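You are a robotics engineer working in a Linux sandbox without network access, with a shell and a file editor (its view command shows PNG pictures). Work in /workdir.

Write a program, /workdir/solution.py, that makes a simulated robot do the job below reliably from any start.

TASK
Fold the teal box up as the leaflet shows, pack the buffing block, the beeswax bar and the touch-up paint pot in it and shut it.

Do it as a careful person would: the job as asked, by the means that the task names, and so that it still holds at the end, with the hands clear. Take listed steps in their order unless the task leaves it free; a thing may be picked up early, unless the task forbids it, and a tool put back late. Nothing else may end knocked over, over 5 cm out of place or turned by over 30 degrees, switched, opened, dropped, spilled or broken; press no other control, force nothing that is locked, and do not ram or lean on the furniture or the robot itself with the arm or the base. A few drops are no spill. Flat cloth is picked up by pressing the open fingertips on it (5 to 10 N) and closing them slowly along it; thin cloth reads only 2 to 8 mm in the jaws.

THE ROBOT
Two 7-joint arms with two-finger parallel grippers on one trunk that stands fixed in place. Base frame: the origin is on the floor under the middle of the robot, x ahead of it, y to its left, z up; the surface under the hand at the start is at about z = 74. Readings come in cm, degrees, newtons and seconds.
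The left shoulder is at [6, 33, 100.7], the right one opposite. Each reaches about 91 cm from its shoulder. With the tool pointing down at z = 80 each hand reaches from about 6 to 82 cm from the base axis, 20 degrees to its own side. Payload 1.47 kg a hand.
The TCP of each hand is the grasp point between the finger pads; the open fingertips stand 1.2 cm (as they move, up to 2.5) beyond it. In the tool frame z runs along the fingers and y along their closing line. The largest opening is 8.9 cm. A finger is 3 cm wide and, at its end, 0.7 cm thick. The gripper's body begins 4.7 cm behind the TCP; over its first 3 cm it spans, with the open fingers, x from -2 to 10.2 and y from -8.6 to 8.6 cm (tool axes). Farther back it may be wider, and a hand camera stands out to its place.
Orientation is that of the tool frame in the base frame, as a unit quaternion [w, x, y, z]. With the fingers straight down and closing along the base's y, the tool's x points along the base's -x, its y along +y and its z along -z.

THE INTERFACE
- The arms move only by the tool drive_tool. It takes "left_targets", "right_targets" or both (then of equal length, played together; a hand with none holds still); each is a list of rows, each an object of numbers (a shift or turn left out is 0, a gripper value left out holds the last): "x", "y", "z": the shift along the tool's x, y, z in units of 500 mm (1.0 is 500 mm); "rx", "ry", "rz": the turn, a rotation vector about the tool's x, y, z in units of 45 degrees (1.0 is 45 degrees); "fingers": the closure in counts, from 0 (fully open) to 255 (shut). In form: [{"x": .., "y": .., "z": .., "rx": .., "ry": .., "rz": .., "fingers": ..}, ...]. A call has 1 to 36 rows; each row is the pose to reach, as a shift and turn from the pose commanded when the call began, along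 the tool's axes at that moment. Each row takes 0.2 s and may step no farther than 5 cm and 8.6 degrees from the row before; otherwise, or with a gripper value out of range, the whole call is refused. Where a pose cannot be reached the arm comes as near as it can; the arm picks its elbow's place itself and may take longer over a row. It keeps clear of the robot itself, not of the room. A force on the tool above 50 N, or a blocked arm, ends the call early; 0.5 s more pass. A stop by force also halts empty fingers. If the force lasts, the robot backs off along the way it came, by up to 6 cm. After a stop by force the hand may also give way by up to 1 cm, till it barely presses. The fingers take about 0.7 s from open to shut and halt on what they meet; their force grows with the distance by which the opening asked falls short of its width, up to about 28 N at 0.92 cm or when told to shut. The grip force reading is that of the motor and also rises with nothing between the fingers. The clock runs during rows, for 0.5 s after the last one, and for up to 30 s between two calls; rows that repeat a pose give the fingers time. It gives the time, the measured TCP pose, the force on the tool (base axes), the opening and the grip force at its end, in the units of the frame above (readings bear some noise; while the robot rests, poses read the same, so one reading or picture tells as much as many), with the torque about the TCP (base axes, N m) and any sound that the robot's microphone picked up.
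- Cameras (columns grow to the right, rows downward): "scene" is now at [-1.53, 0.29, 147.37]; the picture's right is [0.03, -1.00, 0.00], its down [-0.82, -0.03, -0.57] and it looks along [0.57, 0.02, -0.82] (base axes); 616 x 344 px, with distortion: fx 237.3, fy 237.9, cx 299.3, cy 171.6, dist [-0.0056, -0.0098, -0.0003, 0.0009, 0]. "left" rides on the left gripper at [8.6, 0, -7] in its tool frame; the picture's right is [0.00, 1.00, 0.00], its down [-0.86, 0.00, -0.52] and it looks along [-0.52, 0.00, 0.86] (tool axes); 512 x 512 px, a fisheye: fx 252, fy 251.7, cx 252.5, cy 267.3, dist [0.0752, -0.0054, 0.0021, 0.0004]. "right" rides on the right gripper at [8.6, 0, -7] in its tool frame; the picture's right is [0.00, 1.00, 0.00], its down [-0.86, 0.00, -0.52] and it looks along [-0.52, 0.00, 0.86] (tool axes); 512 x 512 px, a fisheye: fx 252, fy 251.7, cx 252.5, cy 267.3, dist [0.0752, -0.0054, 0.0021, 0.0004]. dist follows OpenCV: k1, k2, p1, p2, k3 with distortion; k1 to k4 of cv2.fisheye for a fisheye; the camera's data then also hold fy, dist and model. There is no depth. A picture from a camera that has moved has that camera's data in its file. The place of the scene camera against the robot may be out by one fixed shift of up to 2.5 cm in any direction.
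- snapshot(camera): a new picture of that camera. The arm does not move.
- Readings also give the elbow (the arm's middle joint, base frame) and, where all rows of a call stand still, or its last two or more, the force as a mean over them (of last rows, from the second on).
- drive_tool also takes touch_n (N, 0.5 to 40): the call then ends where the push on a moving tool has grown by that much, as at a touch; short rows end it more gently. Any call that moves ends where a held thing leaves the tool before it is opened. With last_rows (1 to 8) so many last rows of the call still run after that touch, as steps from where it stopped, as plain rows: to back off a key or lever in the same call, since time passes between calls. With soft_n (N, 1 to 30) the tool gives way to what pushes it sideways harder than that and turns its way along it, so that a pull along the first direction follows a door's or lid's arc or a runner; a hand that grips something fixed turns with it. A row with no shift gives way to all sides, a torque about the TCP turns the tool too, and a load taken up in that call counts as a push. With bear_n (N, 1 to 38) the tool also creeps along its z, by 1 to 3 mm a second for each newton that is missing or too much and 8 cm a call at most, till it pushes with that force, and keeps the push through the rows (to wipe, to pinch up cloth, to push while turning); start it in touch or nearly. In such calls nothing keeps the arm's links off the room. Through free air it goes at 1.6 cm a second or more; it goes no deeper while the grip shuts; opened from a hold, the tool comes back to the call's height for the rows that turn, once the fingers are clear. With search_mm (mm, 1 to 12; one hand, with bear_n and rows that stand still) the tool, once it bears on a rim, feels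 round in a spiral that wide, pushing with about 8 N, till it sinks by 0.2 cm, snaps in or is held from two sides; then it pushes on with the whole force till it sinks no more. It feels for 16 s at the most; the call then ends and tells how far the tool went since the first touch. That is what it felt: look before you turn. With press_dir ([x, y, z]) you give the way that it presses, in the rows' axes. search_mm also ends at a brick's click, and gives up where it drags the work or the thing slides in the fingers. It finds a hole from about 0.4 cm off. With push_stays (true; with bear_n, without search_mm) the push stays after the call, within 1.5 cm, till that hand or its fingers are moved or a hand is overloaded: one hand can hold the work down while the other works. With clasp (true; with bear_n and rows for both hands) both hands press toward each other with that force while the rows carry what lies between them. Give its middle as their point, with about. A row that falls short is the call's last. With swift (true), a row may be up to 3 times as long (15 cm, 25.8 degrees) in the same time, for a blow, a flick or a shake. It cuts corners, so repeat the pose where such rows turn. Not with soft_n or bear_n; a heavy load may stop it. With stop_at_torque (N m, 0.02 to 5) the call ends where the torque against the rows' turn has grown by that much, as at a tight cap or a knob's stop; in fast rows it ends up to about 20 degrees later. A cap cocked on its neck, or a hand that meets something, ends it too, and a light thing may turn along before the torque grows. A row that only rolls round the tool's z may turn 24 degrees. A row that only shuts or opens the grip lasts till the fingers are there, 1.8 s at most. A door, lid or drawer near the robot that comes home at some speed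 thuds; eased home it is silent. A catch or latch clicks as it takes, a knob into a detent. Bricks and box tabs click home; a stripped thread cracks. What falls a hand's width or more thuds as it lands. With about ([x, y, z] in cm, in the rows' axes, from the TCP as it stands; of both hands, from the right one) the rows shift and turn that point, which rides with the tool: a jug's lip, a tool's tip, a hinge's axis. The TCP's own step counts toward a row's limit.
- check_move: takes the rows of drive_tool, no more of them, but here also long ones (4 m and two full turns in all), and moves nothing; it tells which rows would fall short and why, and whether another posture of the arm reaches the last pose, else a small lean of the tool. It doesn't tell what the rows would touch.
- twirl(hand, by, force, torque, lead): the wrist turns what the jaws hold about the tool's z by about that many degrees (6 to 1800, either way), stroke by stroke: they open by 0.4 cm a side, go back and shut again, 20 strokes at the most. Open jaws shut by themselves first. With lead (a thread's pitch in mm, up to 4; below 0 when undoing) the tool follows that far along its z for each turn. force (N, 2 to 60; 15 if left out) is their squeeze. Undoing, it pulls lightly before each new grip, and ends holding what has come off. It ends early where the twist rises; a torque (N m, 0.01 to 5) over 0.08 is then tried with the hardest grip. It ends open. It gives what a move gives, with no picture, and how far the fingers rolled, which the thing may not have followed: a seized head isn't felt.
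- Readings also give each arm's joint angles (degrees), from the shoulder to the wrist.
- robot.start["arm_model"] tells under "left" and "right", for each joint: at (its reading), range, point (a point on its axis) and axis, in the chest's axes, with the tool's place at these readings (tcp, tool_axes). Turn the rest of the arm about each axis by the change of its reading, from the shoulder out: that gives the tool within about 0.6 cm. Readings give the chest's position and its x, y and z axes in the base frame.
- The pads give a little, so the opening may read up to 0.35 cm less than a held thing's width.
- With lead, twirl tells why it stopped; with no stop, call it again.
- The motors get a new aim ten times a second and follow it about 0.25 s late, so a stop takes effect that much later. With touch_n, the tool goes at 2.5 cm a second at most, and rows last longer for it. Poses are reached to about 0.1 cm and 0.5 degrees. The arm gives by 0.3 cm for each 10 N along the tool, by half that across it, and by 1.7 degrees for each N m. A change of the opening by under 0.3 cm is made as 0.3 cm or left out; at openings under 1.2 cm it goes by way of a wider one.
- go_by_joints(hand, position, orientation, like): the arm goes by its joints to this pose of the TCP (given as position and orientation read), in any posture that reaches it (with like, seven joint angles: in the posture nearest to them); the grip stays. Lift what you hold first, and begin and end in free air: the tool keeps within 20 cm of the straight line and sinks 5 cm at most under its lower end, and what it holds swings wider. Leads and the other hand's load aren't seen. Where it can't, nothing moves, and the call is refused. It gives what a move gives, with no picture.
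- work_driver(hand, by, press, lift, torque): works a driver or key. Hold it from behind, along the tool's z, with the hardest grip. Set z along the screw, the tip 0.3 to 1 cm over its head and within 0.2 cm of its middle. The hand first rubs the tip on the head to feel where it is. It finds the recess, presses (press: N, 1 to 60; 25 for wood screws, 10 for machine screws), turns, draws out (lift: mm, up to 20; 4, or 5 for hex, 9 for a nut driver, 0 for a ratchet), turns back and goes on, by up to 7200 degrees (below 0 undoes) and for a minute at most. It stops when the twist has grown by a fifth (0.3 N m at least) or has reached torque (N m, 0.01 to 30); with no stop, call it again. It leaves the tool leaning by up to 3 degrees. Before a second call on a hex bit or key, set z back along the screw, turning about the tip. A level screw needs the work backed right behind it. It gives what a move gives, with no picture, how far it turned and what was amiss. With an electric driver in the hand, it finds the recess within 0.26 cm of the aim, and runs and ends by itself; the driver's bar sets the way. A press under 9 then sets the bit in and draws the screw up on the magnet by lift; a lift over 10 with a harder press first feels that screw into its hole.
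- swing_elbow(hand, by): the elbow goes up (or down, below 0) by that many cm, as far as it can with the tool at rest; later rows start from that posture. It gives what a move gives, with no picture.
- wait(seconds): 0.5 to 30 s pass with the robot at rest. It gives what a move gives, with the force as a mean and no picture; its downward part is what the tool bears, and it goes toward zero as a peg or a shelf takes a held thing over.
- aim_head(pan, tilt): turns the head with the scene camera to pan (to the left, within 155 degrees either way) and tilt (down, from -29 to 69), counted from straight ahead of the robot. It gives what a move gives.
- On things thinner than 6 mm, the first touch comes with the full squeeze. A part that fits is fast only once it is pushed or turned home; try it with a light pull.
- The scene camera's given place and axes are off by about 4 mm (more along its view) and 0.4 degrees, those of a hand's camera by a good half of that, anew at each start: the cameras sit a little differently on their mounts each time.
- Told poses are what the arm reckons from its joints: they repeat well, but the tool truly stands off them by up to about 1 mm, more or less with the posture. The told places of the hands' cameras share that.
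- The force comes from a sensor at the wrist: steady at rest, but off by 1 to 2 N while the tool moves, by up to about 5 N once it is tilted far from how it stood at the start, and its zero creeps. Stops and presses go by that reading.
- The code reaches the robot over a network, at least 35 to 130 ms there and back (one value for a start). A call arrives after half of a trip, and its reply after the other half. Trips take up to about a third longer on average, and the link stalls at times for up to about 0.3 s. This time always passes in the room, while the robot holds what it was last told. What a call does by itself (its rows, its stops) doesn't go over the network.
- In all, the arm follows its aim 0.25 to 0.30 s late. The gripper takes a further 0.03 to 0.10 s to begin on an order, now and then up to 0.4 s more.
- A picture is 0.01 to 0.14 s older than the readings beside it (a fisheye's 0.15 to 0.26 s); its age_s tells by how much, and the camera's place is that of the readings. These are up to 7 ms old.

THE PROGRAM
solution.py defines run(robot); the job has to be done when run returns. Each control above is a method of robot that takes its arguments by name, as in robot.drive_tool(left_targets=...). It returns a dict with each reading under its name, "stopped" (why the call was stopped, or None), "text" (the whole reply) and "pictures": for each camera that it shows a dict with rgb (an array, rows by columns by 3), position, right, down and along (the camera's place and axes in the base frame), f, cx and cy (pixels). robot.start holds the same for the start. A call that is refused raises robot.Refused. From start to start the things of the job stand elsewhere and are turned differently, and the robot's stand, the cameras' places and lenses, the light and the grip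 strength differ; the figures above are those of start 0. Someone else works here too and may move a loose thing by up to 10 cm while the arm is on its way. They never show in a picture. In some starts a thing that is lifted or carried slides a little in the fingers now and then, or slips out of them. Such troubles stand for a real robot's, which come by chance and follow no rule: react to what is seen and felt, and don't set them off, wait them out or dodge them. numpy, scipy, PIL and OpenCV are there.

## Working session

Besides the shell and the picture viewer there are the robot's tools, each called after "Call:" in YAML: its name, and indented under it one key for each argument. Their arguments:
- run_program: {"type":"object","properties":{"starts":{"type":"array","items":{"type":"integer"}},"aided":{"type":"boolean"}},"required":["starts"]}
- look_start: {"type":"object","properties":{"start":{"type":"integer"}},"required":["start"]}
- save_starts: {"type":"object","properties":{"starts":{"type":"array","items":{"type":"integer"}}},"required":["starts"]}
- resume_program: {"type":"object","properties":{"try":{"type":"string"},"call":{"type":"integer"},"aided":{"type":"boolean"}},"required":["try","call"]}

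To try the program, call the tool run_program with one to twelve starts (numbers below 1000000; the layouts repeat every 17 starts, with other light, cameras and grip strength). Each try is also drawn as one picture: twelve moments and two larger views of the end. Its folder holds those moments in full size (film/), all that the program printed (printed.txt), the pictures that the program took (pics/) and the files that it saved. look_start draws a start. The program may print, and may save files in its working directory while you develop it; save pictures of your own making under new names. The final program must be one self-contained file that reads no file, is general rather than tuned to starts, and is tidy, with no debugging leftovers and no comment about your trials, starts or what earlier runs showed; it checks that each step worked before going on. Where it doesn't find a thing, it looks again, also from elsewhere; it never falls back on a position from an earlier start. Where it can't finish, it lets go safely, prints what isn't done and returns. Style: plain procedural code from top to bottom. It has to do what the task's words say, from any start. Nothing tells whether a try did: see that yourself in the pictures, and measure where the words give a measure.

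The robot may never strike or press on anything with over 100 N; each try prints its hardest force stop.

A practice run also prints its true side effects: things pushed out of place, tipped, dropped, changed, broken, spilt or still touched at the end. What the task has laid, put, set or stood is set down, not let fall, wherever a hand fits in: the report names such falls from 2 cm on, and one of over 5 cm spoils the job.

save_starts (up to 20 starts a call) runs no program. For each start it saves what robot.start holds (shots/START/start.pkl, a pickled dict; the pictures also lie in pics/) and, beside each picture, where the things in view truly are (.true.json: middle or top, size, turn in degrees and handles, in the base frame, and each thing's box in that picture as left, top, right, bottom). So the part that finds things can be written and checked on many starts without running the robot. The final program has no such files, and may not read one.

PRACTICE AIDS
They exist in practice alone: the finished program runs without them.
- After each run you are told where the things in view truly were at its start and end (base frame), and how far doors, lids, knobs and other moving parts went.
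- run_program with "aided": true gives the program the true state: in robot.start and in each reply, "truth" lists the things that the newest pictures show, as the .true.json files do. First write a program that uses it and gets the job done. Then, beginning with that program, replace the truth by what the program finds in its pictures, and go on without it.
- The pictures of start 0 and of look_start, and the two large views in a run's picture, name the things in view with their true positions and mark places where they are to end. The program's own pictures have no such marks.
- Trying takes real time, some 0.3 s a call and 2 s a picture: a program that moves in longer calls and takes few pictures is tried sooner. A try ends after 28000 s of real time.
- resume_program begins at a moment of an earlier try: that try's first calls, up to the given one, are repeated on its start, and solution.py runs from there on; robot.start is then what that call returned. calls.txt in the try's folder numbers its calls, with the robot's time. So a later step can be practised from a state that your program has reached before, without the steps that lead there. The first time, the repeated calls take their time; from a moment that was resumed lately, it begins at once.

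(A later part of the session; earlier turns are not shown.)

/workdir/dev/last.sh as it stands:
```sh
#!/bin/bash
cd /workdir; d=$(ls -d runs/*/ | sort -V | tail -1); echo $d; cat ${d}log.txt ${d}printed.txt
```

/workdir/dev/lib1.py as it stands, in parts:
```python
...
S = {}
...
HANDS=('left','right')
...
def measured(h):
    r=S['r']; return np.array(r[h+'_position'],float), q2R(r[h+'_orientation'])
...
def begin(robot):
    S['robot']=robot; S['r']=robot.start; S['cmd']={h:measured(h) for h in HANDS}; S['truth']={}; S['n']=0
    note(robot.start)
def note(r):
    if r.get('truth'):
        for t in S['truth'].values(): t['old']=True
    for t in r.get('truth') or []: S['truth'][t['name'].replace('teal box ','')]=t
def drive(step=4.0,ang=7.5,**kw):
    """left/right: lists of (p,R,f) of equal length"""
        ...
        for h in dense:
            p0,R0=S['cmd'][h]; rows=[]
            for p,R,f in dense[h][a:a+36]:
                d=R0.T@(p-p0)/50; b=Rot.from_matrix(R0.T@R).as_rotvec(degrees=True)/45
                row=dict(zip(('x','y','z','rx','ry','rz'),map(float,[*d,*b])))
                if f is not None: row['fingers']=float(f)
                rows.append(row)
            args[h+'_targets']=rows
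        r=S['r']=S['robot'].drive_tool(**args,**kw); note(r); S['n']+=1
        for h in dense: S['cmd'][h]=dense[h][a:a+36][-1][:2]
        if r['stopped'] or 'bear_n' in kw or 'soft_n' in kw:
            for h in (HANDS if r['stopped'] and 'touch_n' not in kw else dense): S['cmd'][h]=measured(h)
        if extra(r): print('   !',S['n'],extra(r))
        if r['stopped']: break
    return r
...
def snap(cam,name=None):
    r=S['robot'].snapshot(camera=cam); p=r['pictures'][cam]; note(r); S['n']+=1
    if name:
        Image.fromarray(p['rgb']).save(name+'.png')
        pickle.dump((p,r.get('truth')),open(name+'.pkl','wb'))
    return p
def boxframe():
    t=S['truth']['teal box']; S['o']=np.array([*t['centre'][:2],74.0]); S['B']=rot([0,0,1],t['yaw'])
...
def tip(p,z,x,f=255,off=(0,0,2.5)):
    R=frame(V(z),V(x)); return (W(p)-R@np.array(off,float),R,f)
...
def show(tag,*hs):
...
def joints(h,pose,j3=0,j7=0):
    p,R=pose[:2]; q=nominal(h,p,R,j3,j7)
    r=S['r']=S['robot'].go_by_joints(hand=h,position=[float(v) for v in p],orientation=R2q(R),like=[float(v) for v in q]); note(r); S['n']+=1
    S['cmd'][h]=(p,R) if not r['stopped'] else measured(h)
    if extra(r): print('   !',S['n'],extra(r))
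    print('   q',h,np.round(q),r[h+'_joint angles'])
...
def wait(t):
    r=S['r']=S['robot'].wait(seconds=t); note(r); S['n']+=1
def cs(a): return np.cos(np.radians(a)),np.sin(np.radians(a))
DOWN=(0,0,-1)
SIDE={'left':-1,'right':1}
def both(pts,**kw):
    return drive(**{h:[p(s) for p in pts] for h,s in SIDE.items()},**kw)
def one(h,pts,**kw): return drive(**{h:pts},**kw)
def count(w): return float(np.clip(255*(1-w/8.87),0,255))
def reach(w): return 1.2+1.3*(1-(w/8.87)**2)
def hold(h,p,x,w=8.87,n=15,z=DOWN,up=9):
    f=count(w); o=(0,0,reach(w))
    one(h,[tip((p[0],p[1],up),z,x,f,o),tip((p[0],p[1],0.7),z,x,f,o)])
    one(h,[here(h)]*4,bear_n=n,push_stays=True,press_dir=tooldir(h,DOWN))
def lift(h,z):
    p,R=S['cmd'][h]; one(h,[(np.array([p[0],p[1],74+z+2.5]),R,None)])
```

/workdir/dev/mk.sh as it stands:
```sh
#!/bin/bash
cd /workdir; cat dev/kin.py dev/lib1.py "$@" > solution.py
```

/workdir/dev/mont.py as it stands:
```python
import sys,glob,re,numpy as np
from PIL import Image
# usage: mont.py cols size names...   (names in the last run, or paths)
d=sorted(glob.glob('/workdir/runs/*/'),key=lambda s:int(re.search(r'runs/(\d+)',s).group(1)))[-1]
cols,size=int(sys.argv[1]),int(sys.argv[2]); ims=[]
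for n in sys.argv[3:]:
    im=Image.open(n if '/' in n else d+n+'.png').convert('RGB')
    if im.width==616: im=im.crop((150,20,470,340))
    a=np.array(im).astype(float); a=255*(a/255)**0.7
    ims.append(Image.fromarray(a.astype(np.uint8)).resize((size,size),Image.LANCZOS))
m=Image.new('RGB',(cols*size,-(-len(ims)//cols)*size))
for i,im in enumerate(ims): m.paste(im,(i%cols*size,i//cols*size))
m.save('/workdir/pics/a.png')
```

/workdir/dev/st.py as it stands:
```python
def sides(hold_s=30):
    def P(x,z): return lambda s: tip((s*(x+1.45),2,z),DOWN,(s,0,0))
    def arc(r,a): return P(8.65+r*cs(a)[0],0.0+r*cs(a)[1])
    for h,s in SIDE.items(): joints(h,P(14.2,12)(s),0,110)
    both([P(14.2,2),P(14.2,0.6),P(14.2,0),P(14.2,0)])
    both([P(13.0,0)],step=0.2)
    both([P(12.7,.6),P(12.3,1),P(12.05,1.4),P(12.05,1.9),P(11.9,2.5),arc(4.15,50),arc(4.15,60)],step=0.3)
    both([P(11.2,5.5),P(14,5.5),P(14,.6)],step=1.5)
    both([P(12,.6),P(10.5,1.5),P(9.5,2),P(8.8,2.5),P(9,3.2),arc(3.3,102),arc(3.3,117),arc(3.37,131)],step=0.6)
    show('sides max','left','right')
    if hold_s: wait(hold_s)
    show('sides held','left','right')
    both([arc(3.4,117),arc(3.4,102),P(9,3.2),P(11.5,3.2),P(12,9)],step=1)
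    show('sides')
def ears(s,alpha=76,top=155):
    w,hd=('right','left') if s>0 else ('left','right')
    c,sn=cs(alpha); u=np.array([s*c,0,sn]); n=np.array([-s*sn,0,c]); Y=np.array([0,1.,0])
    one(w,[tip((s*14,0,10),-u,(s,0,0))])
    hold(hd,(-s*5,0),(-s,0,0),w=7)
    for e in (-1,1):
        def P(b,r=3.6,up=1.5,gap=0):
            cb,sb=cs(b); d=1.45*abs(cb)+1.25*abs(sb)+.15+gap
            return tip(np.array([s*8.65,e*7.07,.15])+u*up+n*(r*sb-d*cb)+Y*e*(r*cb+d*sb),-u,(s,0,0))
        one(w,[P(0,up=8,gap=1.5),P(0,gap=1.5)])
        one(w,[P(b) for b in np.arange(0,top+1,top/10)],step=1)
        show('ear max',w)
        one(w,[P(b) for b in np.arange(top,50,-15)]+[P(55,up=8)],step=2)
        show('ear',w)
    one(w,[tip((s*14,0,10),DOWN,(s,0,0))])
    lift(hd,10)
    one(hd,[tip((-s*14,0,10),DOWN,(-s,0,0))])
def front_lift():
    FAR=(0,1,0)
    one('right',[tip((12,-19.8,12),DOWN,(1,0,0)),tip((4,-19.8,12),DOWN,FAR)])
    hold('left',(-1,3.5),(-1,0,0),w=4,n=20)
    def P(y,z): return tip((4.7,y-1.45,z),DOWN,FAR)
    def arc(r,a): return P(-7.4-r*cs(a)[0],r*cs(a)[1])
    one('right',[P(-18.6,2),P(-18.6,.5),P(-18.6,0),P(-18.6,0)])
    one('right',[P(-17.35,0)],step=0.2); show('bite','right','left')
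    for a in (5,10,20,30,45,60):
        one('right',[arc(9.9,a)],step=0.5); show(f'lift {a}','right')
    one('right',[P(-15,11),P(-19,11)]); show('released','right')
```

View /workdir/pics/a.png

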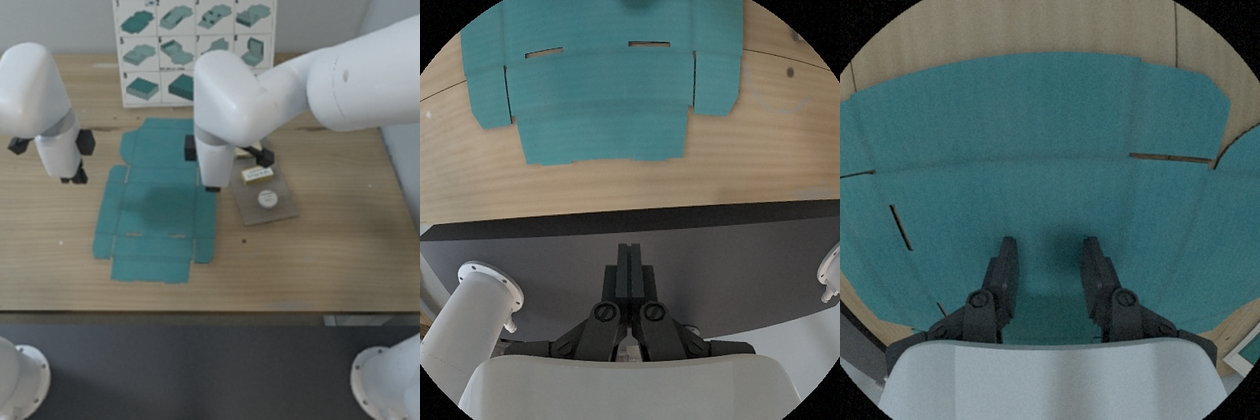

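```bash
cd /workdir; sed -n '/^def run/,$p' runs/015_start10/solution.py; for r in 008 009 010 011; do echo == $r; cut -c1-170 runs/${r}_start10/log.txt | head -24; done; cat runs/019_start10/calls.txt | head -12
```

```text
def run(robot):
    begin(robot); boxframe()
    D=[0,0,-1]; w=1.45; Y=2
    TR=lambda a,b:tip([a+w,Y,b],D,[1,0,0]); TL=lambda a,b:tip([-a-w,Y,b],D,[-1,0,0])
    joints('left',TL(16,15)); joints('right',TR(16,15))
    drive(left=[TL(14.2,3),TL(14.2,0.6)],right=[TR(14.2,3),TR(14.2,0.6)])
    drive(right=[TR(14.2,-0.5)],touch_n=2,step=0.2); zr=tp('right')[2]+0.06
    drive(left=[TL(14.2,-0.5)],touch_n=2,step=0.2); zl=tp('left')[2]+0.06
    def both(*pts,**kw):
        drive(left=[TL(a,b+zl) for a,b in pts],right=[TR(a,b+zr) for a,b in pts],**kw); show(f'{np.array(pts[-1])}','left','right')
    arc=lambda t,r=4.15:(8.65+r*np.cos(np.radians(t)),r*np.sin(np.radians(t)))
    both((14.2,0),(13.0,0),step=0.2)
    both((12.7,0.6),(12.3,1.0),(12.05,1.4),(12.05,1.9),(11.9,2.5),arc(50),arc(60),step=0.3)
    both((11.2,5.5))
    def wait(t):
        S['r']=robot.wait(seconds=t); note(S['r']); show(f'wait {t}','right')
    both((14,5.5),(14,0.6),(12,0.6),(10.5,1.5),(9.5,2),(8.8,2.5),step=1)
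    both((14,2.5))
    def face(t,r=3.3):
        t=np.radians(t); return (8.65+r*np.cos(t)+0.15*np.sin(t),0.1+r*np.sin(t)-0.15*np.cos(t))
    for a in (105,120,135,150,165,180,180,180):
        pts=[(12,2.5),(9,3.2)]+[face(t) for t in range(90,a+1,15)]
        both(*pts,step=1)
        if a==180: wait(5)
        both(*pts[::-1],(14,2.5),step=1)
    wait(30); wait(30)
== 008
   q left [  3. -11.  -0. 141.  33.  56.  69.] [3.2, -11.4, -0.4, 141.1, 32.6, 55.6, 68.7]
   q right [ 41.   4.  -0. 124.   5.  49.  42.] [35.6, 4.1, 6.0, 123.7, 3.8, 48.7, 43.0]
  4 hold        box=0.0,0.0,0.1,-94,t0 l:tip=[-6.05  0.03  0.9 ] F=[ 0.92 -0.24  1.2 ] o=0.0
  5 hold        box=0.0,0.0,0.1,-94,t0 l:tip=[-6.04  0.02  0.86] F=[ 0.23 -7.6  21.  ] o=0.0
  6 table       box=-0.0,0.1,0.1,-94,t0 r:tip=[ 9.71 -0.07 -0.86] F=[0.  0.  0.1] o=8.88
[14.25 -0.07  0.05]
[14.13  0.    0.1 ]
  8 edge        box=-0.0,0.1,0.1,-94,t0 l:tip=[-6.03  0.06  0.86] F=[ 0.29 -7.   20.7 ] o=0.0 r:tip=[ 8.75  0.02 -0.63] F=[-0.28  1.08  1.5 ] o=8.91
[13.29  0.02  0.28]
 10 lift        box=-0.0,0.1,0.1,-94,t0 l:tip=[-6.04  0.06  0.86] F=[ 0.47 -6.68 20.4 ] o=0.0 r:tip=[ 8.05  0.03 -0.48] F=[-0.08 -0.31 -0.1 ] o=8.88
[12.59  0.04  0.43]
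 13 back        box=-0.0,0.1,0.1,-94,t0 r:tip=[10.65  0.05 -0.5 ] F=[ 0.2   0.01 -0.1 ] o=8.88
== 009
   q left [  3. -11.  -0. 141.  33.  56.  69.] [3.2, -11.4, -0.4, 141.1, 32.6, 55.6, 68.7]
   q right [ 39.   0.  -0. 126.   0.  54. 133.] [31.7, 0.2, 7.3, 125.7, -0.1, 54.1, 133.2]
  5 hold        box=-0.0,0.1,0.1,-94,t0 l:tip=[-5.98  0.    0.81] F=[-0.01 -9.82 26.5 ] o=0.0
side 0.15
  z0 -0.05995005294387567 [15.64  0.   -0.02] [ 0.01 -0.2   0.  ]
  edge [14.89 -0.05  0.01] [0.39 0.13 0.1 ]
   0 -0.0 [14.88 -0.02  0.01] [ 4.01 -1.42  1.1 ]
   1 -0.0 [14.87 -0.    0.01] [ 4.   -1.32  1.2 ]
   2 0.7 [14.86  0.02  0.06] [ 2.56 -0.82 -0.6 ]
   4 2.1 [14.86  0.01  0.19] [ 3.67 -0.95 -0.9 ]
   6 4.1 [14.83  0.04  0.34] [ 3.58  0.35 -1.4 ]
   9 0.9 [14.73 -0.03  0.74] [ 0.01 -0.1   0.  ]
  rest 0.9
  flat -0.0
side 0.3
  z0 -0.049995004251385915 [15.67 -0.   -0.04] [ 0.01 -0.2  -0.1 ]
  edge [14.87 -0.04 -0.02] [ 0.21 -0.19  0.  ]
   0 -0.0 [14.86  0.02 -0.04] [ 5.27 -2.24  2.  ]
   1 -0.0 [14.86  0.01 -0.07] [ 4.37 -0.8   0.  ]
   2 0.9 [14.87  0.03  0.03] [ 4.06 -0.72 -0.6 ]
   4 2.7 [14.85  0.04  0.19] [ 3.84 -0.43 -1.  ]
   6 4.4 [14.84  0.03  0.32] [ 3.75 -0.54 -1.3 ]
   9 6.1 [14.81  0.07  0.56] [ 3.83 -0.23 -1.3 ]
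   12 0.6 [14.42  0.09  1.05] [ 0.11 -0.09 -0.2 ]
== 010
   q left [  3. -11.  -0. 141.  33.  56.  69.] [3.2, -11.4, -0.4, 141.1, 32.6, 55.6, 68.7]
   q right [ 39.   0.  -0. 126.   0.  54. 133.] [29.7, 0.3, 9.2, 125.6, 0.0, 54.3, 132.9]
  5 hold        box=-0.0,0.1,0.1,-94,t0 l:tip=[-6.    0.02  0.85] F=[ 0.09 -9.92 26.8 ] o=0.0
side 0.8
  z0 -0.03998999586829654 [15.67  0.03 -0.02] [ 0.01 -0.1   0.  ]
  edge [14.89 -0.07  0.  ] [ 0.59  0.14 -0.1 ]
   0 -0.1 [14.74  0.12 -0.03] [11.52 -1.3   4.3 ]
   2 -0.0 [14.73  0.12 -0.02] [10.51  0.23  0.4 ]
   4 1.9 [14.7   0.09  0.14] [ 9.98  0.7  -0.5 ]
   6 4.0 [14.69  0.13  0.31] [ 9.97  0.8  -0.4 ]
   9 6.2 [14.66  0.1   0.49] [ 9.34  1.25 -1.1 ]
   12 8.5 [14.62  0.09  0.74] [ 9.14  1.14 -1.4 ]
   16 9.0 [14.62  0.09  1.1 ] [ 9.36  0.95 -1.4 ]
   20 10.5 [14.56  0.08  1.36] [11.07  0.87 -0.9 ]
   25 12.3 [14.48  0.1   1.74] [11.92  0.13 -1.  ]
  rest -0.0
  flat -0.0
side 0.55
  z0 -0.05998999486736522 [15.71 -0.04 -0.03] [ 0.   0.  -0.2]
  edge [14.67  0.01 -0.03] [ 0.89  0.16 -0.1 ]
   0 -0.1 [14.66 -0.   -0.05] [ 8.72 -1.4   3.1 ]
   2 0.1 [14.65 -0.   -0.03] [ 7.75 -0.46 -0.2 ]
   4 1.5 [14.66  0.03  0.11] [ 7.74 -0.36 -0.3 ]
   6 3.5 [14.66  0.01  0.28] [ 9.05 -0.37 -0.8 ]
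== 011
   q left [  0. -10.   0. 141.  37.  58.  63.] [0.4, -10.3, -0.2, 141.0, 37.2, 57.7, 63.5]
   q right [ 39.   0.  -0. 126.   0.  54. 133.] [27.9, 0.3, 10.9, 125.5, 0.1, 54.3, 132.8]
  5 hold        box=0.0,0.0,0.1,-94,t0 l:tip=[-0.03 -0.02  0.95] F=[-1.25 -9.41 26.4 ] o=0.0
side 0.6
  z0 -0.039994997929142066 [15.66 -0.07 -0.02] [ 0.01 -0.2   0.1 ]
  edge [14.88 -0.07 -0.01] [0.8  0.06 0.  ]
   0 0.0 [14.83  0.05 -0.04] [10.08 -2.2   3.3 ]
   4 2.4 [14.82  0.05  0.15] [ 8.59  0.5  -0.9 ]
   9 7.0 [14.8   0.04  0.53] [ 8.14 -0.33 -1.6 ]
   16 12.5 [14.7   0.05  0.99] [ 8.82  1.42 -2.2 ]
   20 0.0 [14.    0.1   1.62] [ 0.   0.  -0.1]
  rest 0.0
  flat 0.0
side 0.55
  z0 -0.039949969931939215 [15.74 -0.02 -0.02] [-0.1  -0.01  0.1 ]
  edge [14.8  -0.06  0.03] [ 0.88  0.36 -0.1 ]
   0 0.0 [14.8  -0.04 -0.05] [ 9.68 -3.63  4.8 ]
   4 0.8 [14.8   0.03  0.02] [ 7.74 -1.76 -0.4 ]
   9 5.6 [14.78  0.02  0.42] [ 8.67 -0.7  -1.3 ]
   16 11.7 [14.7   0.03  0.94] [ 8.4   0.29 -2.1 ]
   20 15.0 [14.64  0.01  1.21] [ 9.29  0.45 -2.3 ]
   25 0.0 [13.83  0.05  2.03] [-0.3  -0.02  0.4 ]
  rest 0.0
  flat 0.0
1 5.4 s go_by_joints
2 11.9 s go_by_joints
3 13.8 s drive_tool
4 15.7 s drive_tool
5 20.0 s drive_tool
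6 22.2 s drive_tool
7 26.7 s drive_tool
8 57.3 s wait
9 60.6 s drive_tool
10 61.6 s drive_tool
11 63.5 s drive_tool
12 64.9 s drive_tool
```

```bash
cd /workdir; cat > dev/e.py <<'EOF'
def run(robot):
    begin(robot); boxframe()
    def P(x,z): return lambda s: tip((s*(x+1.45),2,z),DOWN,(s,0,0))
    for h,s in SIDE.items(): joints(h,P(14.2,12)(s),0,110)
    for z in (0,-0.1,-0.2,-0.35,0.05,0.1,0.15,0.2):
        both([P(14.2,2),P(14.2,0.6),P(14.2,z),P(14.2,z)]); show(f'z={z}','left','right')
        both([P(13.0,z)],step=0.2); show(f'   13.0','left','right')
        both([P(12.6,z)],step=0.2); show(f'   12.6','left','right')
        both([P(13.6,z),P(13.6,2)],step=0.5)
        o=S['o']; boxframe()
EOF
dev/mk.sh dev/st.py dev/e.py
```

```text
(no output)
```

Call:
run_program:
  starts: [10]
  aided: true

```text
start 10: the program ran to its end; ended at 63 s after 34 calls; force stops 0; side effects: none; picture: runs/020_start10/film.png
truly, at the start (base frame, cm): teal box middle [42.3, 11.4, 74.1], turned -94.0 degrees; buffing block middle [59.4, -12.2, 75.9], turned 97.0 degrees; teal box inside top [42.5, 11.4, 74.3], turned -94.0 degrees; beeswax bar middle [51.5, -13.9, 75.9], turned 108.0 degrees; touch-up paint pot middle [43.7, -15.5, 76.1], turned 102.0 degrees; teal box left back ear middle [52.8, 21.8, 74.1], turned to 0.0 degrees (shut 90.0, open 0.0); teal box left side middle [43.1, 22.4, 74.1], turned to 0.0 degrees (shut 90.0, open 0.0); teal box back wall middle [52.1, 10.7, 74.1], turned to -0.0 degrees (shut 90.0, open 0.0); teal box left lid wing middle [62.4, 20.1, 74.1], turned to 0.0 degrees (shut 90.0, open 0.0); teal box left front ear middle [33.1, 23.1, 74.1], turned to -0.0 degrees (shut 90.0, open 0.0); teal box lid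 middle [61.4, 10.1, 74.1], turned to 0.0 degrees (shut 90.0, open 0.0); teal box front wall middle [32.5, 12.1, 74.1], turned to -0.0 degrees (shut 90.0, open 0.0); small goods board middle [51.5, -13.9, 74.4], turned 102.0 degrees; teal box wall top middle [29.8, 12.2, 74.1], turned to -0.0 degrees (shut 90.0, open 0.0); teal box right back ear middle [51.3, -0.3, 74.1], turned to 0.0 degrees (shut 90.0, open 0.0); teal box right side middle [41.6, 0.4, 74.1], turned to 0.0 degrees (shut 90.0, open 0.0)
truly, at the end (base frame, cm): teal box middle [42.3, 11.3, 74.2], turned -94.0 degrees; buffing block middle [59.4, -12.2, 75.9], turned 97.0 degrees; teal box inside top [42.5, 11.3, 74.3], turned -94.0 degrees; beeswax bar middle [51.5, -13.9, 75.9], turned 108.0 degrees; touch-up paint pot middle [43.7, -15.5, 76.1], turned 102.0 degrees; teal box right side middle [41.6, 0.3, 74.2], turned to -0.0 degrees (shut 90.0, open 0.0); teal box left side middle [43.0, 22.3, 74.2], turned to 0.0 degrees (shut 90.0, open 0.0); teal box left back ear middle [52.8, 21.7, 74.2], turned to 0.0 degrees (shut 90.0, open 0.0); teal box right back ear middle [51.3, -0.4, 74.2], turned to 0.1 degrees (shut 90.0, open 0.0); teal box right front ear middle [31.6, 0.9, 74.2], turned to 0.1 degrees (shut 90.0, open 0.0); teal box left front ear middle [33.0, 23.0, 74.2], turned to 0.0 degrees (shut 90.0, open 0.0); small goods board middle [51.5, -13.9, 74.4], turned 102.0 degrees; teal box back wall middle [52.1, 10.7, 74.2], turned to -0.0 degrees (shut 90.0, open 0.0); teal box left lid wing middle [62.3, 20.0, 74.1], turned to 0.0 degrees (shut 90.0, open 0.0); teal box right lid wing middle [61.0, 0.0, 74.2], turned to 0.0 degrees (shut 90.0, open 0.0); teal box front wall middle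 [32.5, 11.9, 74.2], turned to 0.0 degrees (shut 90.0, open 0.0)
truly, parts that move: teal box left back ear turns from 90 (shut) to 0 (open) degrees: 0 at the start, 0 to 0 on the way, 0 at the end; teal box left side turns from 90 (shut) to 0 (open) degrees: 0 at the start, 0 to 0.1 on the way, 0 at the end; teal box back wall turns from 90 (shut) to 0 (open) degrees: -0 at the start, -0.1 to -0 on the way, -0 at the end; teal box left lid wing turns from 90 (shut) to 0 (open) degrees: 0 at the start, 0 to 0 on the way, 0 at the end; teal box left front ear turns from 90 (shut) to 0 (open) degrees: -0 at the start, -0 to -0 on the way, 0 at the end; teal box lid turns from 90 (shut) to 0 (open) degrees: 0 at the start, 0 to 0 on the way, 0 at the end; teal box front wall turns from 90 (shut) to 0 (open) degrees: -0 at the start, -0 to -0 on the way, 0 at the end; teal box wall top turns from 90 (shut) to 0 (open) degrees: -0 at the start, -0 to -0 on the way, -0 at the end
```

```bash
cd /workdir; dev/last.sh
```

```text
runs/020_start10/
   q left [  9.  -7.   0. 139.   0.  48.  95.] [12.7, -6.9, -3.7, 139.1, -0.8, 47.8, 95.4]
   q right [ 38.   6.  -0. 124.   0.  50. 132.] [29.1, 5.7, 8.7, 124.5, -1.2, 49.7, 132.3]
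  3 z=0         box=0.0,0.0,0.1,-94,t0 l:(-15.70,2.03,0.03) F=(0,-0,0) r:(15.66,2.00,0.02) F=(0,-0,-0)
  4    13.0     box=0.0,0.0,0.2,-94,t0 l:(-14.92,2.01,0.04) F=(-7,-0,1) r:(14.88,2.02,-0.01) F=(7,-2,3)
  5    12.6     box=0.0,0.0,0.2,-94,t0 l:(-14.91,2.00,0.04) F=(-14,1,1) r:(14.87,2.01,0.00) F=(14,-2,6)
  7 z=-0.1      box=0.0,0.0,0.2,-94,t0 l:(-15.71,1.98,-0.06) F=(0,0,0) r:(15.67,1.98,-0.06) F=(-1,-1,1)
  8    13.0     box=0.1,0.0,0.2,-94,t0 l:(-14.89,1.99,-0.05) F=(-7,-1,1) r:(14.91,1.99,-0.05) F=(8,-2,5)
  9    12.6     box=0.1,0.0,0.2,-94,t0 l:(-14.88,1.98,-0.05) F=(-14,1,1) r:(14.90,1.99,-0.04) F=(15,-5,10)
 11 z=-0.2      box=0.0,0.0,0.2,-94,t0 l:(-15.69,2.03,-0.05) F=(-0,-1,4) r:(15.64,2.00,-0.06) F=(-0,-1,3)
 12    13.0     box=0.0,0.0,0.2,-94,t0 l:(-14.92,2.00,-0.06) F=(-10,-1,4) r:(14.87,2.07,-0.04) F=(7,-0,5)
 13    12.6     box=0.0,0.0,0.2,-94,t0 l:(-14.91,2.00,-0.06) F=(-15,0,4) r:(14.87,2.07,-0.04) F=(15,-3,9)
 15 z=-0.35     box=0.0,0.0,0.2,-94,t0 l:(-15.64,2.02,-0.07) F=(0,-2,7) r:(15.64,2.01,-0.06) F=(1,-1,6)
 16    13.0     box=0.1,0.0,0.2,-94,t0 l:(-14.89,2.16,-0.07) F=(-8,0,7) r:(14.91,2.20,-0.04) F=(10,-0,9)
 17    12.6     box=0.1,0.0,0.2,-94,t0 l:(-14.89,2.15,-0.06) F=(-15,-0,8) r:(14.90,2.20,-0.04) F=(16,-3,13)
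 19 z=0.05      box=0.0,0.0,0.2,-94,t0 l:(-15.70,2.02,0.03) F=(0,0,0) r:(15.65,2.02,0.05) F=(0,-0,0)
 20    13.0     box=0.0,0.0,0.2,-94,t0 l:(-14.91,2.01,0.03) F=(-7,-1,1) r:(14.88,2.00,0.00) F=(7,0,2)
 21    12.6     box=0.0,0.0,0.2,-94,t0 l:(-14.90,1.98,0.04) F=(-14,-1,2) r:(14.88,2.00,0.00) F=(15,-3,7)
 23 z=0.1       box=0.0,0.0,0.2,-94,t0 l:(-15.65,1.95,0.07) F=(0,-0,0) r:(15.64,2.01,0.08) F=(0,-0,0)
 24    13.0     box=0.1,0.0,0.2,-94,t0 l:(-14.88,2.02,0.10) F=(-7,-1,1) r:(14.90,2.01,0.05) F=(7,-1,2)
 25    12.6     box=0.1,0.0,0.2,-94,t0 l:(-14.85,2.00,0.10) F=(-15,0,1) r:(14.91,2.01,0.05) F=(15,-3,7)
 27 z=0.15      box=0.0,0.0,0.2,-94,t0 l:(-15.69,1.99,0.11) F=(0,0,0) r:(15.65,1.99,0.11) F=(0,-0,-0)
 28    13.0     box=0.1,-0.1,0.2,-94,t0 l:(-14.87,1.99,0.09) F=(-8,0,0) r:(14.91,1.99,0.07) F=(8,0,1)
 29    12.6     box=0.1,0.0,0.2,-94,t0 l:(-14.86,2.00,0.10) F=(-15,-0,0) r:(14.90,2.02,0.07) F=(15,-2,5)
 31 z=0.2       box=0.0,0.0,0.2,-94,t0 l:(-15.64,1.99,0.24) F=(0,-0,0) r:(15.65,1.98,0.17) F=(0,0,0)
 32    13.0     box=0.0,0.0,0.2,-94,t0 l:(-14.47,2.05,0.24) F=(0,0,0) r:(14.48,2.03,0.24) F=(0,-0,-0)
 33    12.6     box=0.0,0.0,0.2,-94,t0 l:(-14.00,1.98,0.23) F=(0,-0,0) r:(14.04,1.99,0.23) F=(0,0,0)
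```

```bash
cd /workdir; python3 - <<'EOF'
s=open('dev/lib1.py').read()
s=s.replace("""        r=S['r']=S['robot'].drive_tool(**args,**kw); note(r); S['n']+=1
""","""        r=S['r']=S['robot'].drive_tool(**args,**kw); note(r); S['n']+=1
        if r['stopped'] and 'left the tool' in r['text'] and not S.get('carry'):
            for h in HANDS: S['cmd'][h]=measured(h)
            import re; k=int(re.search(r'row (\\d+)',r['text']).group(1))
            return drive(step,ang,**{h:dense[h][a+k-1:] for h in dense},**kw)
""")
open('dev/lib1.py','w').write(s)
s=open('dev/st.py').read()
s=s.replace("""    both([P(14.2,2),P(14.2,0.6),P(14.2,0),P(14.2,0)])
    both([P(13.0,0)],step=0.2)
    both([P(12.7,.6),P(12.3,1),P(12.05,1.4),P(12.05,1.9),P(11.9,2.5),arc(4.15,50),arc(4.15,60)],step=0.3)
    both([P(11.2,5.5),P(14,5.5),P(14,.6)],step=1.5)
    both([P(12,.6),P(10.5,1.5),""","""    both([P(14.2,2),P(14.2,0.6),P(14.2,-.15),P(14.2,-.15)])
    both([P(12.8,-.15)],step=0.2)
    both([arc(3.9,8),arc(3.6,15),arc(3.5,25),arc(3.6,35),arc(3.9,45)],step=0.3); show('lift','left','right')
    both([P(12.5,3.5),P(14.5,3),P(14.5,.1)],step=1.5); show('rest')
    both([P(13,.1),P(12,.6),P(10.5,1.5),""")
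s=s.replace("""def ears(s,alpha=76,top=155):
""","""def ears(s,alpha=76,top=155):
    boxframe()
""")
s=s.replace("""    FAR=(0,1,0)
""","""    FAR=(0,1,0); boxframe()
""")
s=s.replace("P(-18.6,0),P(-18.6,0)","P(-18.6,-.15),P(-18.6,-.15)").replace("P(-17.35,0)","P(-17.2,-.15)").replace("arc(9.9,a)","arc(9.75,a)")
open('dev/st.py','w').write(s)
EOF
cat > dev/e.py <<'EOF'
def run(robot):
    begin(robot); boxframe()
    sides(); ears(1); ears(-1); snap('scene','s1'); front_lift(); snap('right','r1'); snap('left','l1')
EOF
dev/mk.sh dev/st.py dev/e.py
```

```text
(no output)
```

Call:
run_program:
  starts: [10]
  aided: true

```text
start 10: the program ran to its end; ended at 137 s after 50 calls; force stops 0; side effects: care box is still touched; picture: runs/021_start10/film.png
truly, at the start (base frame, cm): teal box middle [42.3, 11.4, 74.1], turned -94.0 degrees; buffing block middle [59.4, -12.2, 75.9], turned 97.0 degrees; teal box inside top [42.5, 11.4, 74.3], turned -94.0 degrees; beeswax bar middle [51.5, -13.9, 75.9], turned 108.0 degrees; touch-up paint pot middle [43.7, -15.5, 76.1], turned 102.0 degrees; teal box left back ear middle [52.8, 21.8, 74.1], turned to 0.0 degrees (shut 90.0, open 0.0); teal box left side middle [43.1, 22.4, 74.1], turned to 0.0 degrees (shut 90.0, open 0.0); teal box back wall middle [52.1, 10.7, 74.1], turned to -0.0 degrees (shut 90.0, open 0.0); teal box left lid wing middle [62.4, 20.1, 74.1], turned to 0.0 degrees (shut 90.0, open 0.0); teal box left front ear middle [33.1, 23.1, 74.1], turned to -0.0 degrees (shut 90.0, open 0.0); teal box lid middle [61.4, 10.1, 74.1], turned to 0.0 degrees (shut 90.0, open 0.0); teal box front wall middle [32.5, 12.1, 74.1], turned to -0.0 degrees (shut 90.0, open 0.0);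 small goods board middle [51.5, -13.9, 74.4], turned 102.0 degrees; teal box wall top middle [29.8, 12.2, 74.1], turned to -0.0 degrees (shut 90.0, open 0.0); teal box right back ear middle [51.3, -0.3, 74.1], turned to 0.0 degrees (shut 90.0, open 0.0); teal box right side middle [41.6, 0.4, 74.1], turned to 0.0 degrees (shut 90.0, open 0.0)
truly, at the end (base frame, cm): teal box middle [42.9, 14.7, 74.1], turned -84.0 degrees; teal box inside top [43.1, 14.7, 74.3], turned -84.0 degrees; beeswax bar middle [51.5, -13.9, 75.9], turned 108.0 degrees; touch-up paint pot middle [43.7, -15.5, 76.1], turned 102.0 degrees; teal box back wall middle [52.7, 15.8, 74.1], turned to 0.1 degrees (shut 90.0, open 0.0); teal box left back ear middle [49.8, 22.2, 77.1], turned to 77.1 degrees (shut 90.0, open 0.0); teal box left side middle [41.9, 23.9, 76.5], turned to 75.9 degrees (shut 90.0, open 0.0); teal box right side middle [44.1, 4.2, 75.6], turned to 36.5 degrees (shut 90.0, open 0.0); teal box left front ear middle [34.5, 20.3, 77.2], turned to 76.4 degrees (shut 90.0, open 0.0); teal box inner wall middle [28.1, 13.1, 76.6], turned to 0.0 degrees (shut 90.0, open 0.0); teal box right back ear middle [53.8, 5.3, 75.5], turned to -1.4 degrees (shut 90.0, open 0.0); teal box front wall middle [33.2, 13.6, 74.9], turned to 18.1 degrees (shut 90.0, open 0.0); teal box right front ear middle [36.0, 5.0, 77.8], turned to 73.1 degrees (shut 90.0, open 0.0); teal box wall top middle [30.7, 13.4, 75.8], turned to 1.1 degrees (shut 90.0, open 0.0); teal box lid middle [61.9, 16.8, 74.2], turned to -0.1 degrees (shut 90.0, open 0.0); teal box left lid wing middle [61.1, 26.8, 74.2], turned to 0.5 degrees (shut 90.0, open 0.0)
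truly, parts that move: teal box left back ear turns from 90 (shut) to 0 (open) degrees: 0 at the start, -23.8 to 150.6 on the way, 77.1 at the end; teal box left side turns from 90 (shut) to 0 (open) degrees: 0 at the start, 0 to 146.2 on the way, 75.9 at the end; teal box back wall turns from 90 (shut) to 0 (open) degrees: -0 at the start, -0 to 0.1 on the way, 0.1 at the end; teal box left lid wing turns from 90 (shut) to 0 (open) degrees: 0 at the start, 0 to 0.5 on the way, 0.5 at the end; teal box left front ear turns from 90 (shut) to 0 (open) degrees: -0 at the start, -23.3 to 149.5 on the way, 76.4 at the end; teal box lid turns from 90 (shut) to 0 (open) degrees: 0 at the start, -0.1 to 0 on the way, -0.1 at the end; teal box front wall turns from 90 (shut) to 0 (open) degrees: -0 at the start, -0 to 48.6 on the way, 18.1 at the end; teal box wall top turns from 90 (shut) to 0 (open) degrees: -0 at the start, -0 to 15.1 on the way, 1.1 at the end
```

```bash
cd /workdir; dev/last.sh; python3 dev/mont.py 3 420 s1 r1 l1
```

```text
runs/021_start10/
   q left [  9.  -7.   0. 139.   0.  48.  95.] [12.7, -6.9, -3.7, 139.1, -0.8, 47.8, 95.4]
   q right [ 38.   6.  -0. 124.   0.  50. 132.] [31.3, 5.7, 6.4, 124.4, -1.0, 50.0, 132.2]
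  5 lift       LS=40 RS=35 box=0.1,0.1,0.1,-94,t0 l:(-13.74,1.98,3.00) F=(-17,-2,8) r:(14.13,2.08,2.71) F=(21,-2,9)
  6 rest       LS=15 RS=13 box=0.1,0.1,0.2,-94,t0
  7 sides max  LS=142 RS=96 LF=-9 LB=-9 box=-1.8,0.4,0.1,-95,t0 l:(-8.34,2.22,3.02) F=(-10,-1,10) r:(8.11,2.06,2.66) F=(5,-1,4)
  8 sides held LS=146 RS=99 LF=-23 LB=-24 box=-1.8,0.4,0.1,-94,t0 l:(-8.13,2.22,2.77) F=(-5,1,5) r:(8.03,2.06,2.64) F=(4,-1,3)
  9 sides      LS=87 RS=58 LF=-10 LB=-11 LW=0 box=-1.7,0.3,0.2,-94,t0
 14 ear max    LS=87 RS=55 LF=-10 RF=144 LB=-11 LW=0? box=0.0,-0.1,0.1,-94,t0 r:(5.75,-4.66,2.46) F=(-0,-0,0)
 15 ear        LS=87 RS=55 LF=-10 RF=74 LB=-11 LW=0? box=0.0,-0.1,0.1,-94,t0 r:(8.86,-10.82,8.29) F=(-0,0,-0)
 17 ear max    LS=87 RS=36 LF=-10 RF=73 LB=-11 RB=-2 LW=0? box=-1.6,-0.4,0.1,-84,t0 r:(5.83,4.64,2.41) F=(0,0,0)
 18 ear        LS=87 RS=36 LF=-10 RF=73 LB=-11 RB=-1 LW=0? box=-1.6,-0.4,0.1,-84,t0 r:(8.85,10.75,8.27) F=(-0,0,-0)
 27 ear max    LS=77 RS=36 LF=150 RF=73 LB=-11 RB=-1 LW=0? box=-0.1,0.1,0.1,-84,t0 l:(-5.75,-4.68,2.42) F=(1,-1,1)
 28 ear        LS=76 RS=36 LF=76 RF=73 LB=-11 RB=-1 LW=0? box=-0.1,0.1,0.1,-84,t0 l:(-8.90,-10.80,8.33) F=(1,-0,0)
 30 ear max    LS=77 RS=36 LF=76 RF=73 LB=151 RB=-1 LW=0 box=-0.1,0.1,0.1,-84,t0 l:(-5.77,4.63,2.40) F=(1,0,0)
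 31 ear        LS=76 RS=36 LF=76 RF=73 LB=77 RB=-1 LW=0 box=-0.1,0.1,0.1,-84,t0 l:(-8.83,10.77,8.38) F=(1,-0,0)
 41 bite       LS=76 RS=36 LF=76 RF=73 LB=77 RB=-1 LW=0? box=0.0,0.1,0.1,-84,t0 r:(4.66,-19.14,-0.04) F=(1,-7,5) l:(-0.94,3.72,0.13) F=(-3,-4,19) o=4.05
 42 lift 5     LS=76 RS=36 LF=76 RF=73 LB=77 RB=-1 FW=3 WT=1 IW=1 LW=0? box=0.1,0.3,0.1,-84,t0 r:(4.78,-18.95,0.60) F=(1,-5,-0)
 43 lift 10    LS=76 RS=36 LF=76 RF=73 LB=77 RB=-1 FW=5 WT=3 IW=3 LW=0? box=0.1,0.3,0.1,-84,t0 r:(4.79,-18.82,1.48) F=(1,-5,-0)
 44 lift 20    LS=76 RS=36 LF=76 RF=73 LB=77 RB=-1 FW=10 WT=8 IW=8 LW=0? box=0.1,0.3,0.1,-84,t0 r:(4.80,-18.37,3.11) F=(2,-6,0)
 45 lift 30    LS=76 RS=36 LF=76 RF=73 LB=77 RB=-1 FW=16 WT=12 IW=11 LW=0? box=0.1,0.4,0.1,-84,t0 r:(4.78,-17.60,4.71) F=(1,-5,1)
 46 lift 45    LS=76 RS=36 LF=76 RF=73 LB=77 RB=-1 FW=29 WT=15 IW=14 LW=0? box=0.1,0.4,0.1,-84,t0 r:(4.75,-15.97,6.86) F=(0,-4,1)
 47 lift 60    LS=76 RS=36 LF=76 RF=73 LB=77 RB=-1 FW=49 WT=12 IW=10 LW=0? box=0.1,0.4,0.1,-84,t0 r:(4.69,-13.83,8.44) F=(-0,-2,0)
 48 released   LS=76 RS=36 LF=76 RF=73 LB=77 RB=-1 FW=18 WT=1 LW=0? box=0.1,0.4,0.1,-84,t0 r:(4.71,-20.45,10.92) F=(-0,0,0)
```

View /workdir/pics/a.png

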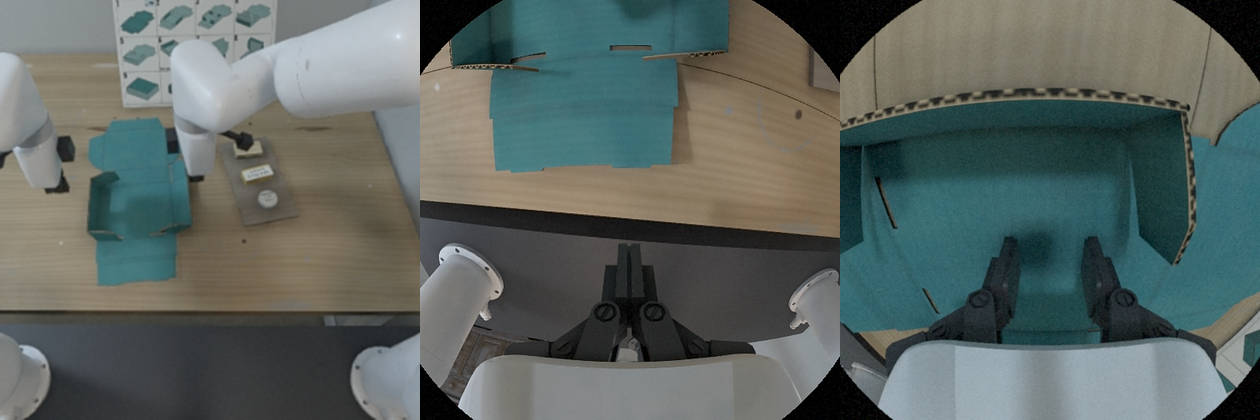

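```bash
cd /workdir
cat > dev/st.py <<'EOF'
FAR=(0,1,0)
def sides():
    def P(x,z): return lambda s: tip((s*(x+1.45),2,z),DOWN,(s,0,0))
    def arc(r,a): return P(8.65+r*cs(a)[0],0.0+r*cs(a)[1])
    for h,s in SIDE.items(): joints(h,P(14.2,12)(s),0,110)
    both([P(14.2,2),P(14.2,0.6),P(14.2,-.15),P(14.2,-.15)])
    both([P(12.8,-.15)],step=0.2)
    both([arc(3.9,8),arc(3.6,15),arc(3.5,25),arc(3.6,35),arc(3.9,45)],step=0.3); show('lift','left','right')
    both([P(12.5,3.5),P(14.5,3),P(14.5,.1)],step=1.5); show('rest')
    both([P(13,.1),P(12,.6),P(10.5,1.2),P(8.7,1.2)],step=0.6); show('sides 90','left','right')
    both([P(13,1.2),P(13,9)],step=2); show('sides')
def ears(s,alpha=80,top=155,hold_s=20):
    boxframe()
    w,hd=('right','left') if s>0 else ('left','right'); cam=(s,0,0)
    c,sn=cs(alpha); u=np.array([s*c,0,sn]); n=np.array([-s*sn,0,c]); Y=np.array([0,1.,0])
    def Q(x,z): return tip((s*(x+1.45),0,z),DOWN,cam)
    def face(a,r=3.3): return Q(8.65+r*cs(a)[0]+.15*cs(a)[1],.1+r*cs(a)[1]-.15*cs(a)[0])
    one(w,[Q(13.5,9)])
    hold(hd,(-s*4.5,0),(-s,0,0),n=20)
    one(w,[Q(13.5,2),Q(12,2)])
    one(w,[Q(10,2.8)]+[face(a) for a in (90,105,120,130,137)],step=.7); show('side max',w,hd)
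    wait(hold_s)
    one(w,[face(a) for a in (120,105,90)]+[Q(11,3.2)],step=1.5); show('side')
    for e in (-1,1):
        def P(b,r=3.6,up=1.2,gap=0):
            cb,sb=cs(b); d=1.45*abs(cb)+.7*abs(sb)+.15+gap
            return tip(np.array([s*8.65,e*7.07,.15])+u*1.2+n*(r*sb-d*cb)+Y*e*(r*cb+d*sb)+[0,0,up-1.2],DOWN,cam)
        one(w,[P(0,up=8,gap=2),P(0,gap=2)])
        one(w,[P(b) for b in np.arange(0,top+1,top/10)],step=1)
        show('ear max',w)
        one(w,[P(b) for b in np.arange(top,50,-15)]+[P(50,up=8)],step=2)
        show('ear')
    one(w,[tip((s*15,0,10),DOWN,cam)])
    lift(hd,10)
    one(hd,[tip((-s*15,0,10),DOWN,(-s,0,0))])
def front_lift():
    boxframe()
    one('right',[tip((12,-19.8,12),DOWN,(1,0,0)),tip((4,-19.8,12),DOWN,FAR)])
    hold('left',(0,3.5),FAR,n=25,z=(0,-cs(15)[1],-cs(15)[0]),up=11)
    def P(y,z): return tip((4.7,y-1.45,z),DOWN,FAR)
    def arc(r,a): return P(-7.4-r*cs(a)[0],r*cs(a)[1])
    one('right',[P(-18.6,2),P(-18.6,.5),P(-18.6,-.15),P(-18.6,-.15)])
    one('right',[P(-17.2,-.15)],step=0.2); show('bite','right','left')
    one('right',[arc(9.75,a) for a in (5,10,20,30,45,60)],step=0.5); show(f'lift','right')
    one('right',[P(-15,11),P(-19,11)]); show('released','right')
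def front_roll(X=1.5,w=4):
    def C(y,z,t,w=w): return tip((X,y,z),(0,cs(t)[1],-cs(t)[0]),(1,0,0),count(w),(0,-w/2,reach(w)))
    one('right',[C(-19.5,10,0),C(-19.5,1,0)])
    pts=[]
    for a in (18,30,45,60,75,90):
        t=np.interp(a,[18,60],[0,20]); c,s=cs(t)
        pts.append(C(-7.4-10.3*cs(a)[0]+2*s-1.25*c-(.3 if a==90 else 0),.15+10.3*cs(a)[1]-2*c-1.25*s,t))
    for p in pts: one('right',[p],step=1); show('up','right')
    for f in (20,45,70,90):
        c,s=cs(f); one('right',[C(-7.4+.33*s+3.3*s-.5*c-.33,5.1+3.3*c+.5*s-.25,20)],step=.7); show(f'roll {f}','right')
    snap('right','r1')
    for z,t in ((4.2,17),(3.2,13),(2.2,10)):
        one('right',[C(-7.55+w*cs(t)[0],z,t)],step=.5); show(f'down {z}','right')
    snap('right','r2')
    for v in (3.2,2.4,1.6):
        one('right',[C(-7.55+v,2,5,v)]*3,step=.5); show(f'close {v}','right')
    p=C(-6.58,2,0,.97); one('right',[(p[0],p[1],255)]*4); show('pinch','right')
    snap('right','r3')
    one('right',[C(-7.06+2,2,0,4)]*4); show('open','right')
    one('right',[C(-7.06+2,9,0,4)]); show('clear','right')
    snap('right','r4')
EOF
cat > dev/e.py <<'EOF'
def run(robot):
    begin(robot); boxframe()
    sides(); ears(1); ears(-1); snap('scene','s1'); front_lift(); front_roll(); snap('left','l1')
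EOF
dev/mk.sh dev/st.py dev/e.py
```

```text
(no output)
```

Call:
run_program:
  starts: [10]
  aided: true

```text
start 10: the program ran to its end; ended at 184 s after 74 calls; force stops 0; side effects: care box is still touched; picture: runs/022_start10/film.png
truly, at the start (base frame, cm): teal box middle [42.3, 11.4, 74.1], turned -94.0 degrees; buffing block middle [59.4, -12.2, 75.9], turned 97.0 degrees; teal box inside top [42.5, 11.4, 74.3], turned -94.0 degrees; beeswax bar middle [51.5, -13.9, 75.9], turned 108.0 degrees; touch-up paint pot middle [43.7, -15.5, 76.1], turned 102.0 degrees; teal box left back ear middle [52.8, 21.8, 74.1], turned to 0.0 degrees (shut 90.0, open 0.0); teal box left side middle [43.1, 22.4, 74.1], turned to 0.0 degrees (shut 90.0, open 0.0); teal box back wall middle [52.1, 10.7, 74.1], turned to -0.0 degrees (shut 90.0, open 0.0); teal box left lid wing middle [62.4, 20.1, 74.1], turned to 0.0 degrees (shut 90.0, open 0.0); teal box left front ear middle [33.1, 23.1, 74.1], turned to -0.0 degrees (shut 90.0, open 0.0); teal box lid middle [61.4, 10.1, 74.1], turned to 0.0 degrees (shut 90.0, open 0.0); teal box front wall middle [32.5, 12.1, 74.1], turned to -0.0 degrees (shut 90.0, open 0.0); small goods board middle [51.5, -13.9, 74.4], turned 102.0 degrees; teal box wall top middle [29.8, 12.2, 74.1], turned to -0.0 degrees (shut 90.0, open 0.0); teal box right back ear middle [51.3, -0.3, 74.1], turned to 0.0 degrees (shut 90.0, open 0.0); teal box right side middle [41.6, 0.4, 74.1], turned to 0.0 degrees (shut 90.0, open 0.0)
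truly, at the end (base frame, cm): teal box middle [43.1, 13.7, 74.1], turned -91.0 degrees; teal box inside top [43.3, 13.7, 74.3], turned -91.0 degrees; beeswax bar middle [51.5, -13.9, 75.9], turned 108.0 degrees; touch-up paint pot middle [43.7, -15.5, 76.1], turned 102.0 degrees; teal box back wall middle [53.0, 13.4, 74.1], turned to 0.2 degrees (shut 90.0, open 0.0); teal box left back ear middle [50.9, 19.9, 76.9], turned to 79.2 degrees (shut 90.0, open 0.0); teal box left side middle [43.4, 22.7, 76.5], turned to 80.7 degrees (shut 90.0, open 0.0); teal box left front ear middle [35.9, 20.0, 77.0], turned to 83.3 degrees (shut 90.0, open 0.0); teal box front wall middle [33.3, 13.9, 74.2], turned to 0.8 degrees (shut 90.0, open 0.0); teal box right side middle [42.9, 2.6, 74.6], turned to 10.3 degrees (shut 90.0, open 0.0); teal box wall top middle [30.6, 14.0, 74.2], turned to -0.5 degrees (shut 90.0, open 0.0); teal box right back ear middle [52.6, 2.4, 74.5], turned to -0.5 degrees (shut 90.0, open 0.0); teal box inner wall middle [27.9, 14.0, 74.2], turned to -0.2 degrees (shut 90.0, open 0.0); teal box right front ear middle [32.9, 2.9, 74.6], turned to -0.3 degrees (shut 90.0, open 0.0); teal box lid middle [62.3, 13.2, 74.2], turned to -0.2 degrees (shut 90.0, open 0.0); teal box right lid wing middle [62.3, 3.2, 74.2], turned to 0.2 degrees (shut 90.0, open 0.0)
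truly, parts that move: teal box left back ear turns from 90 (shut) to 0 (open) degrees: 0 at the start, -14.9 to 154.4 on the way, 79.2 at the end; teal box left side turns from 90 (shut) to 0 (open) degrees: 0 at the start, 0 to 141.7 on the way, 80.7 at the end; teal box back wall turns from 90 (shut) to 0 (open) degrees: -0 at the start, -0 to 0.2 on the way, 0.2 at the end; teal box left lid wing turns from 90 (shut) to 0 (open) degrees: 0 at the start, 0 to 0.2 on the way, 0.2 at the end; teal box left front ear turns from 90 (shut) to 0 (open) degrees: -0 at the start, -15 to 161.9 on the way, 83.3 at the end; teal box lid turns from 90 (shut) to 0 (open) degrees: 0 at the start, -0.2 to 0 on the way, -0.2 at the end; teal box front wall turns from 90 (shut) to 0 (open) degrees: -0 at the start, -0 to 0.8 on the way, 0.8 at the end; teal box wall top turns from 90 (shut) to 0 (open) degrees: -0 at the start, -0.5 to -0 on the way, -0.5 at the end
```

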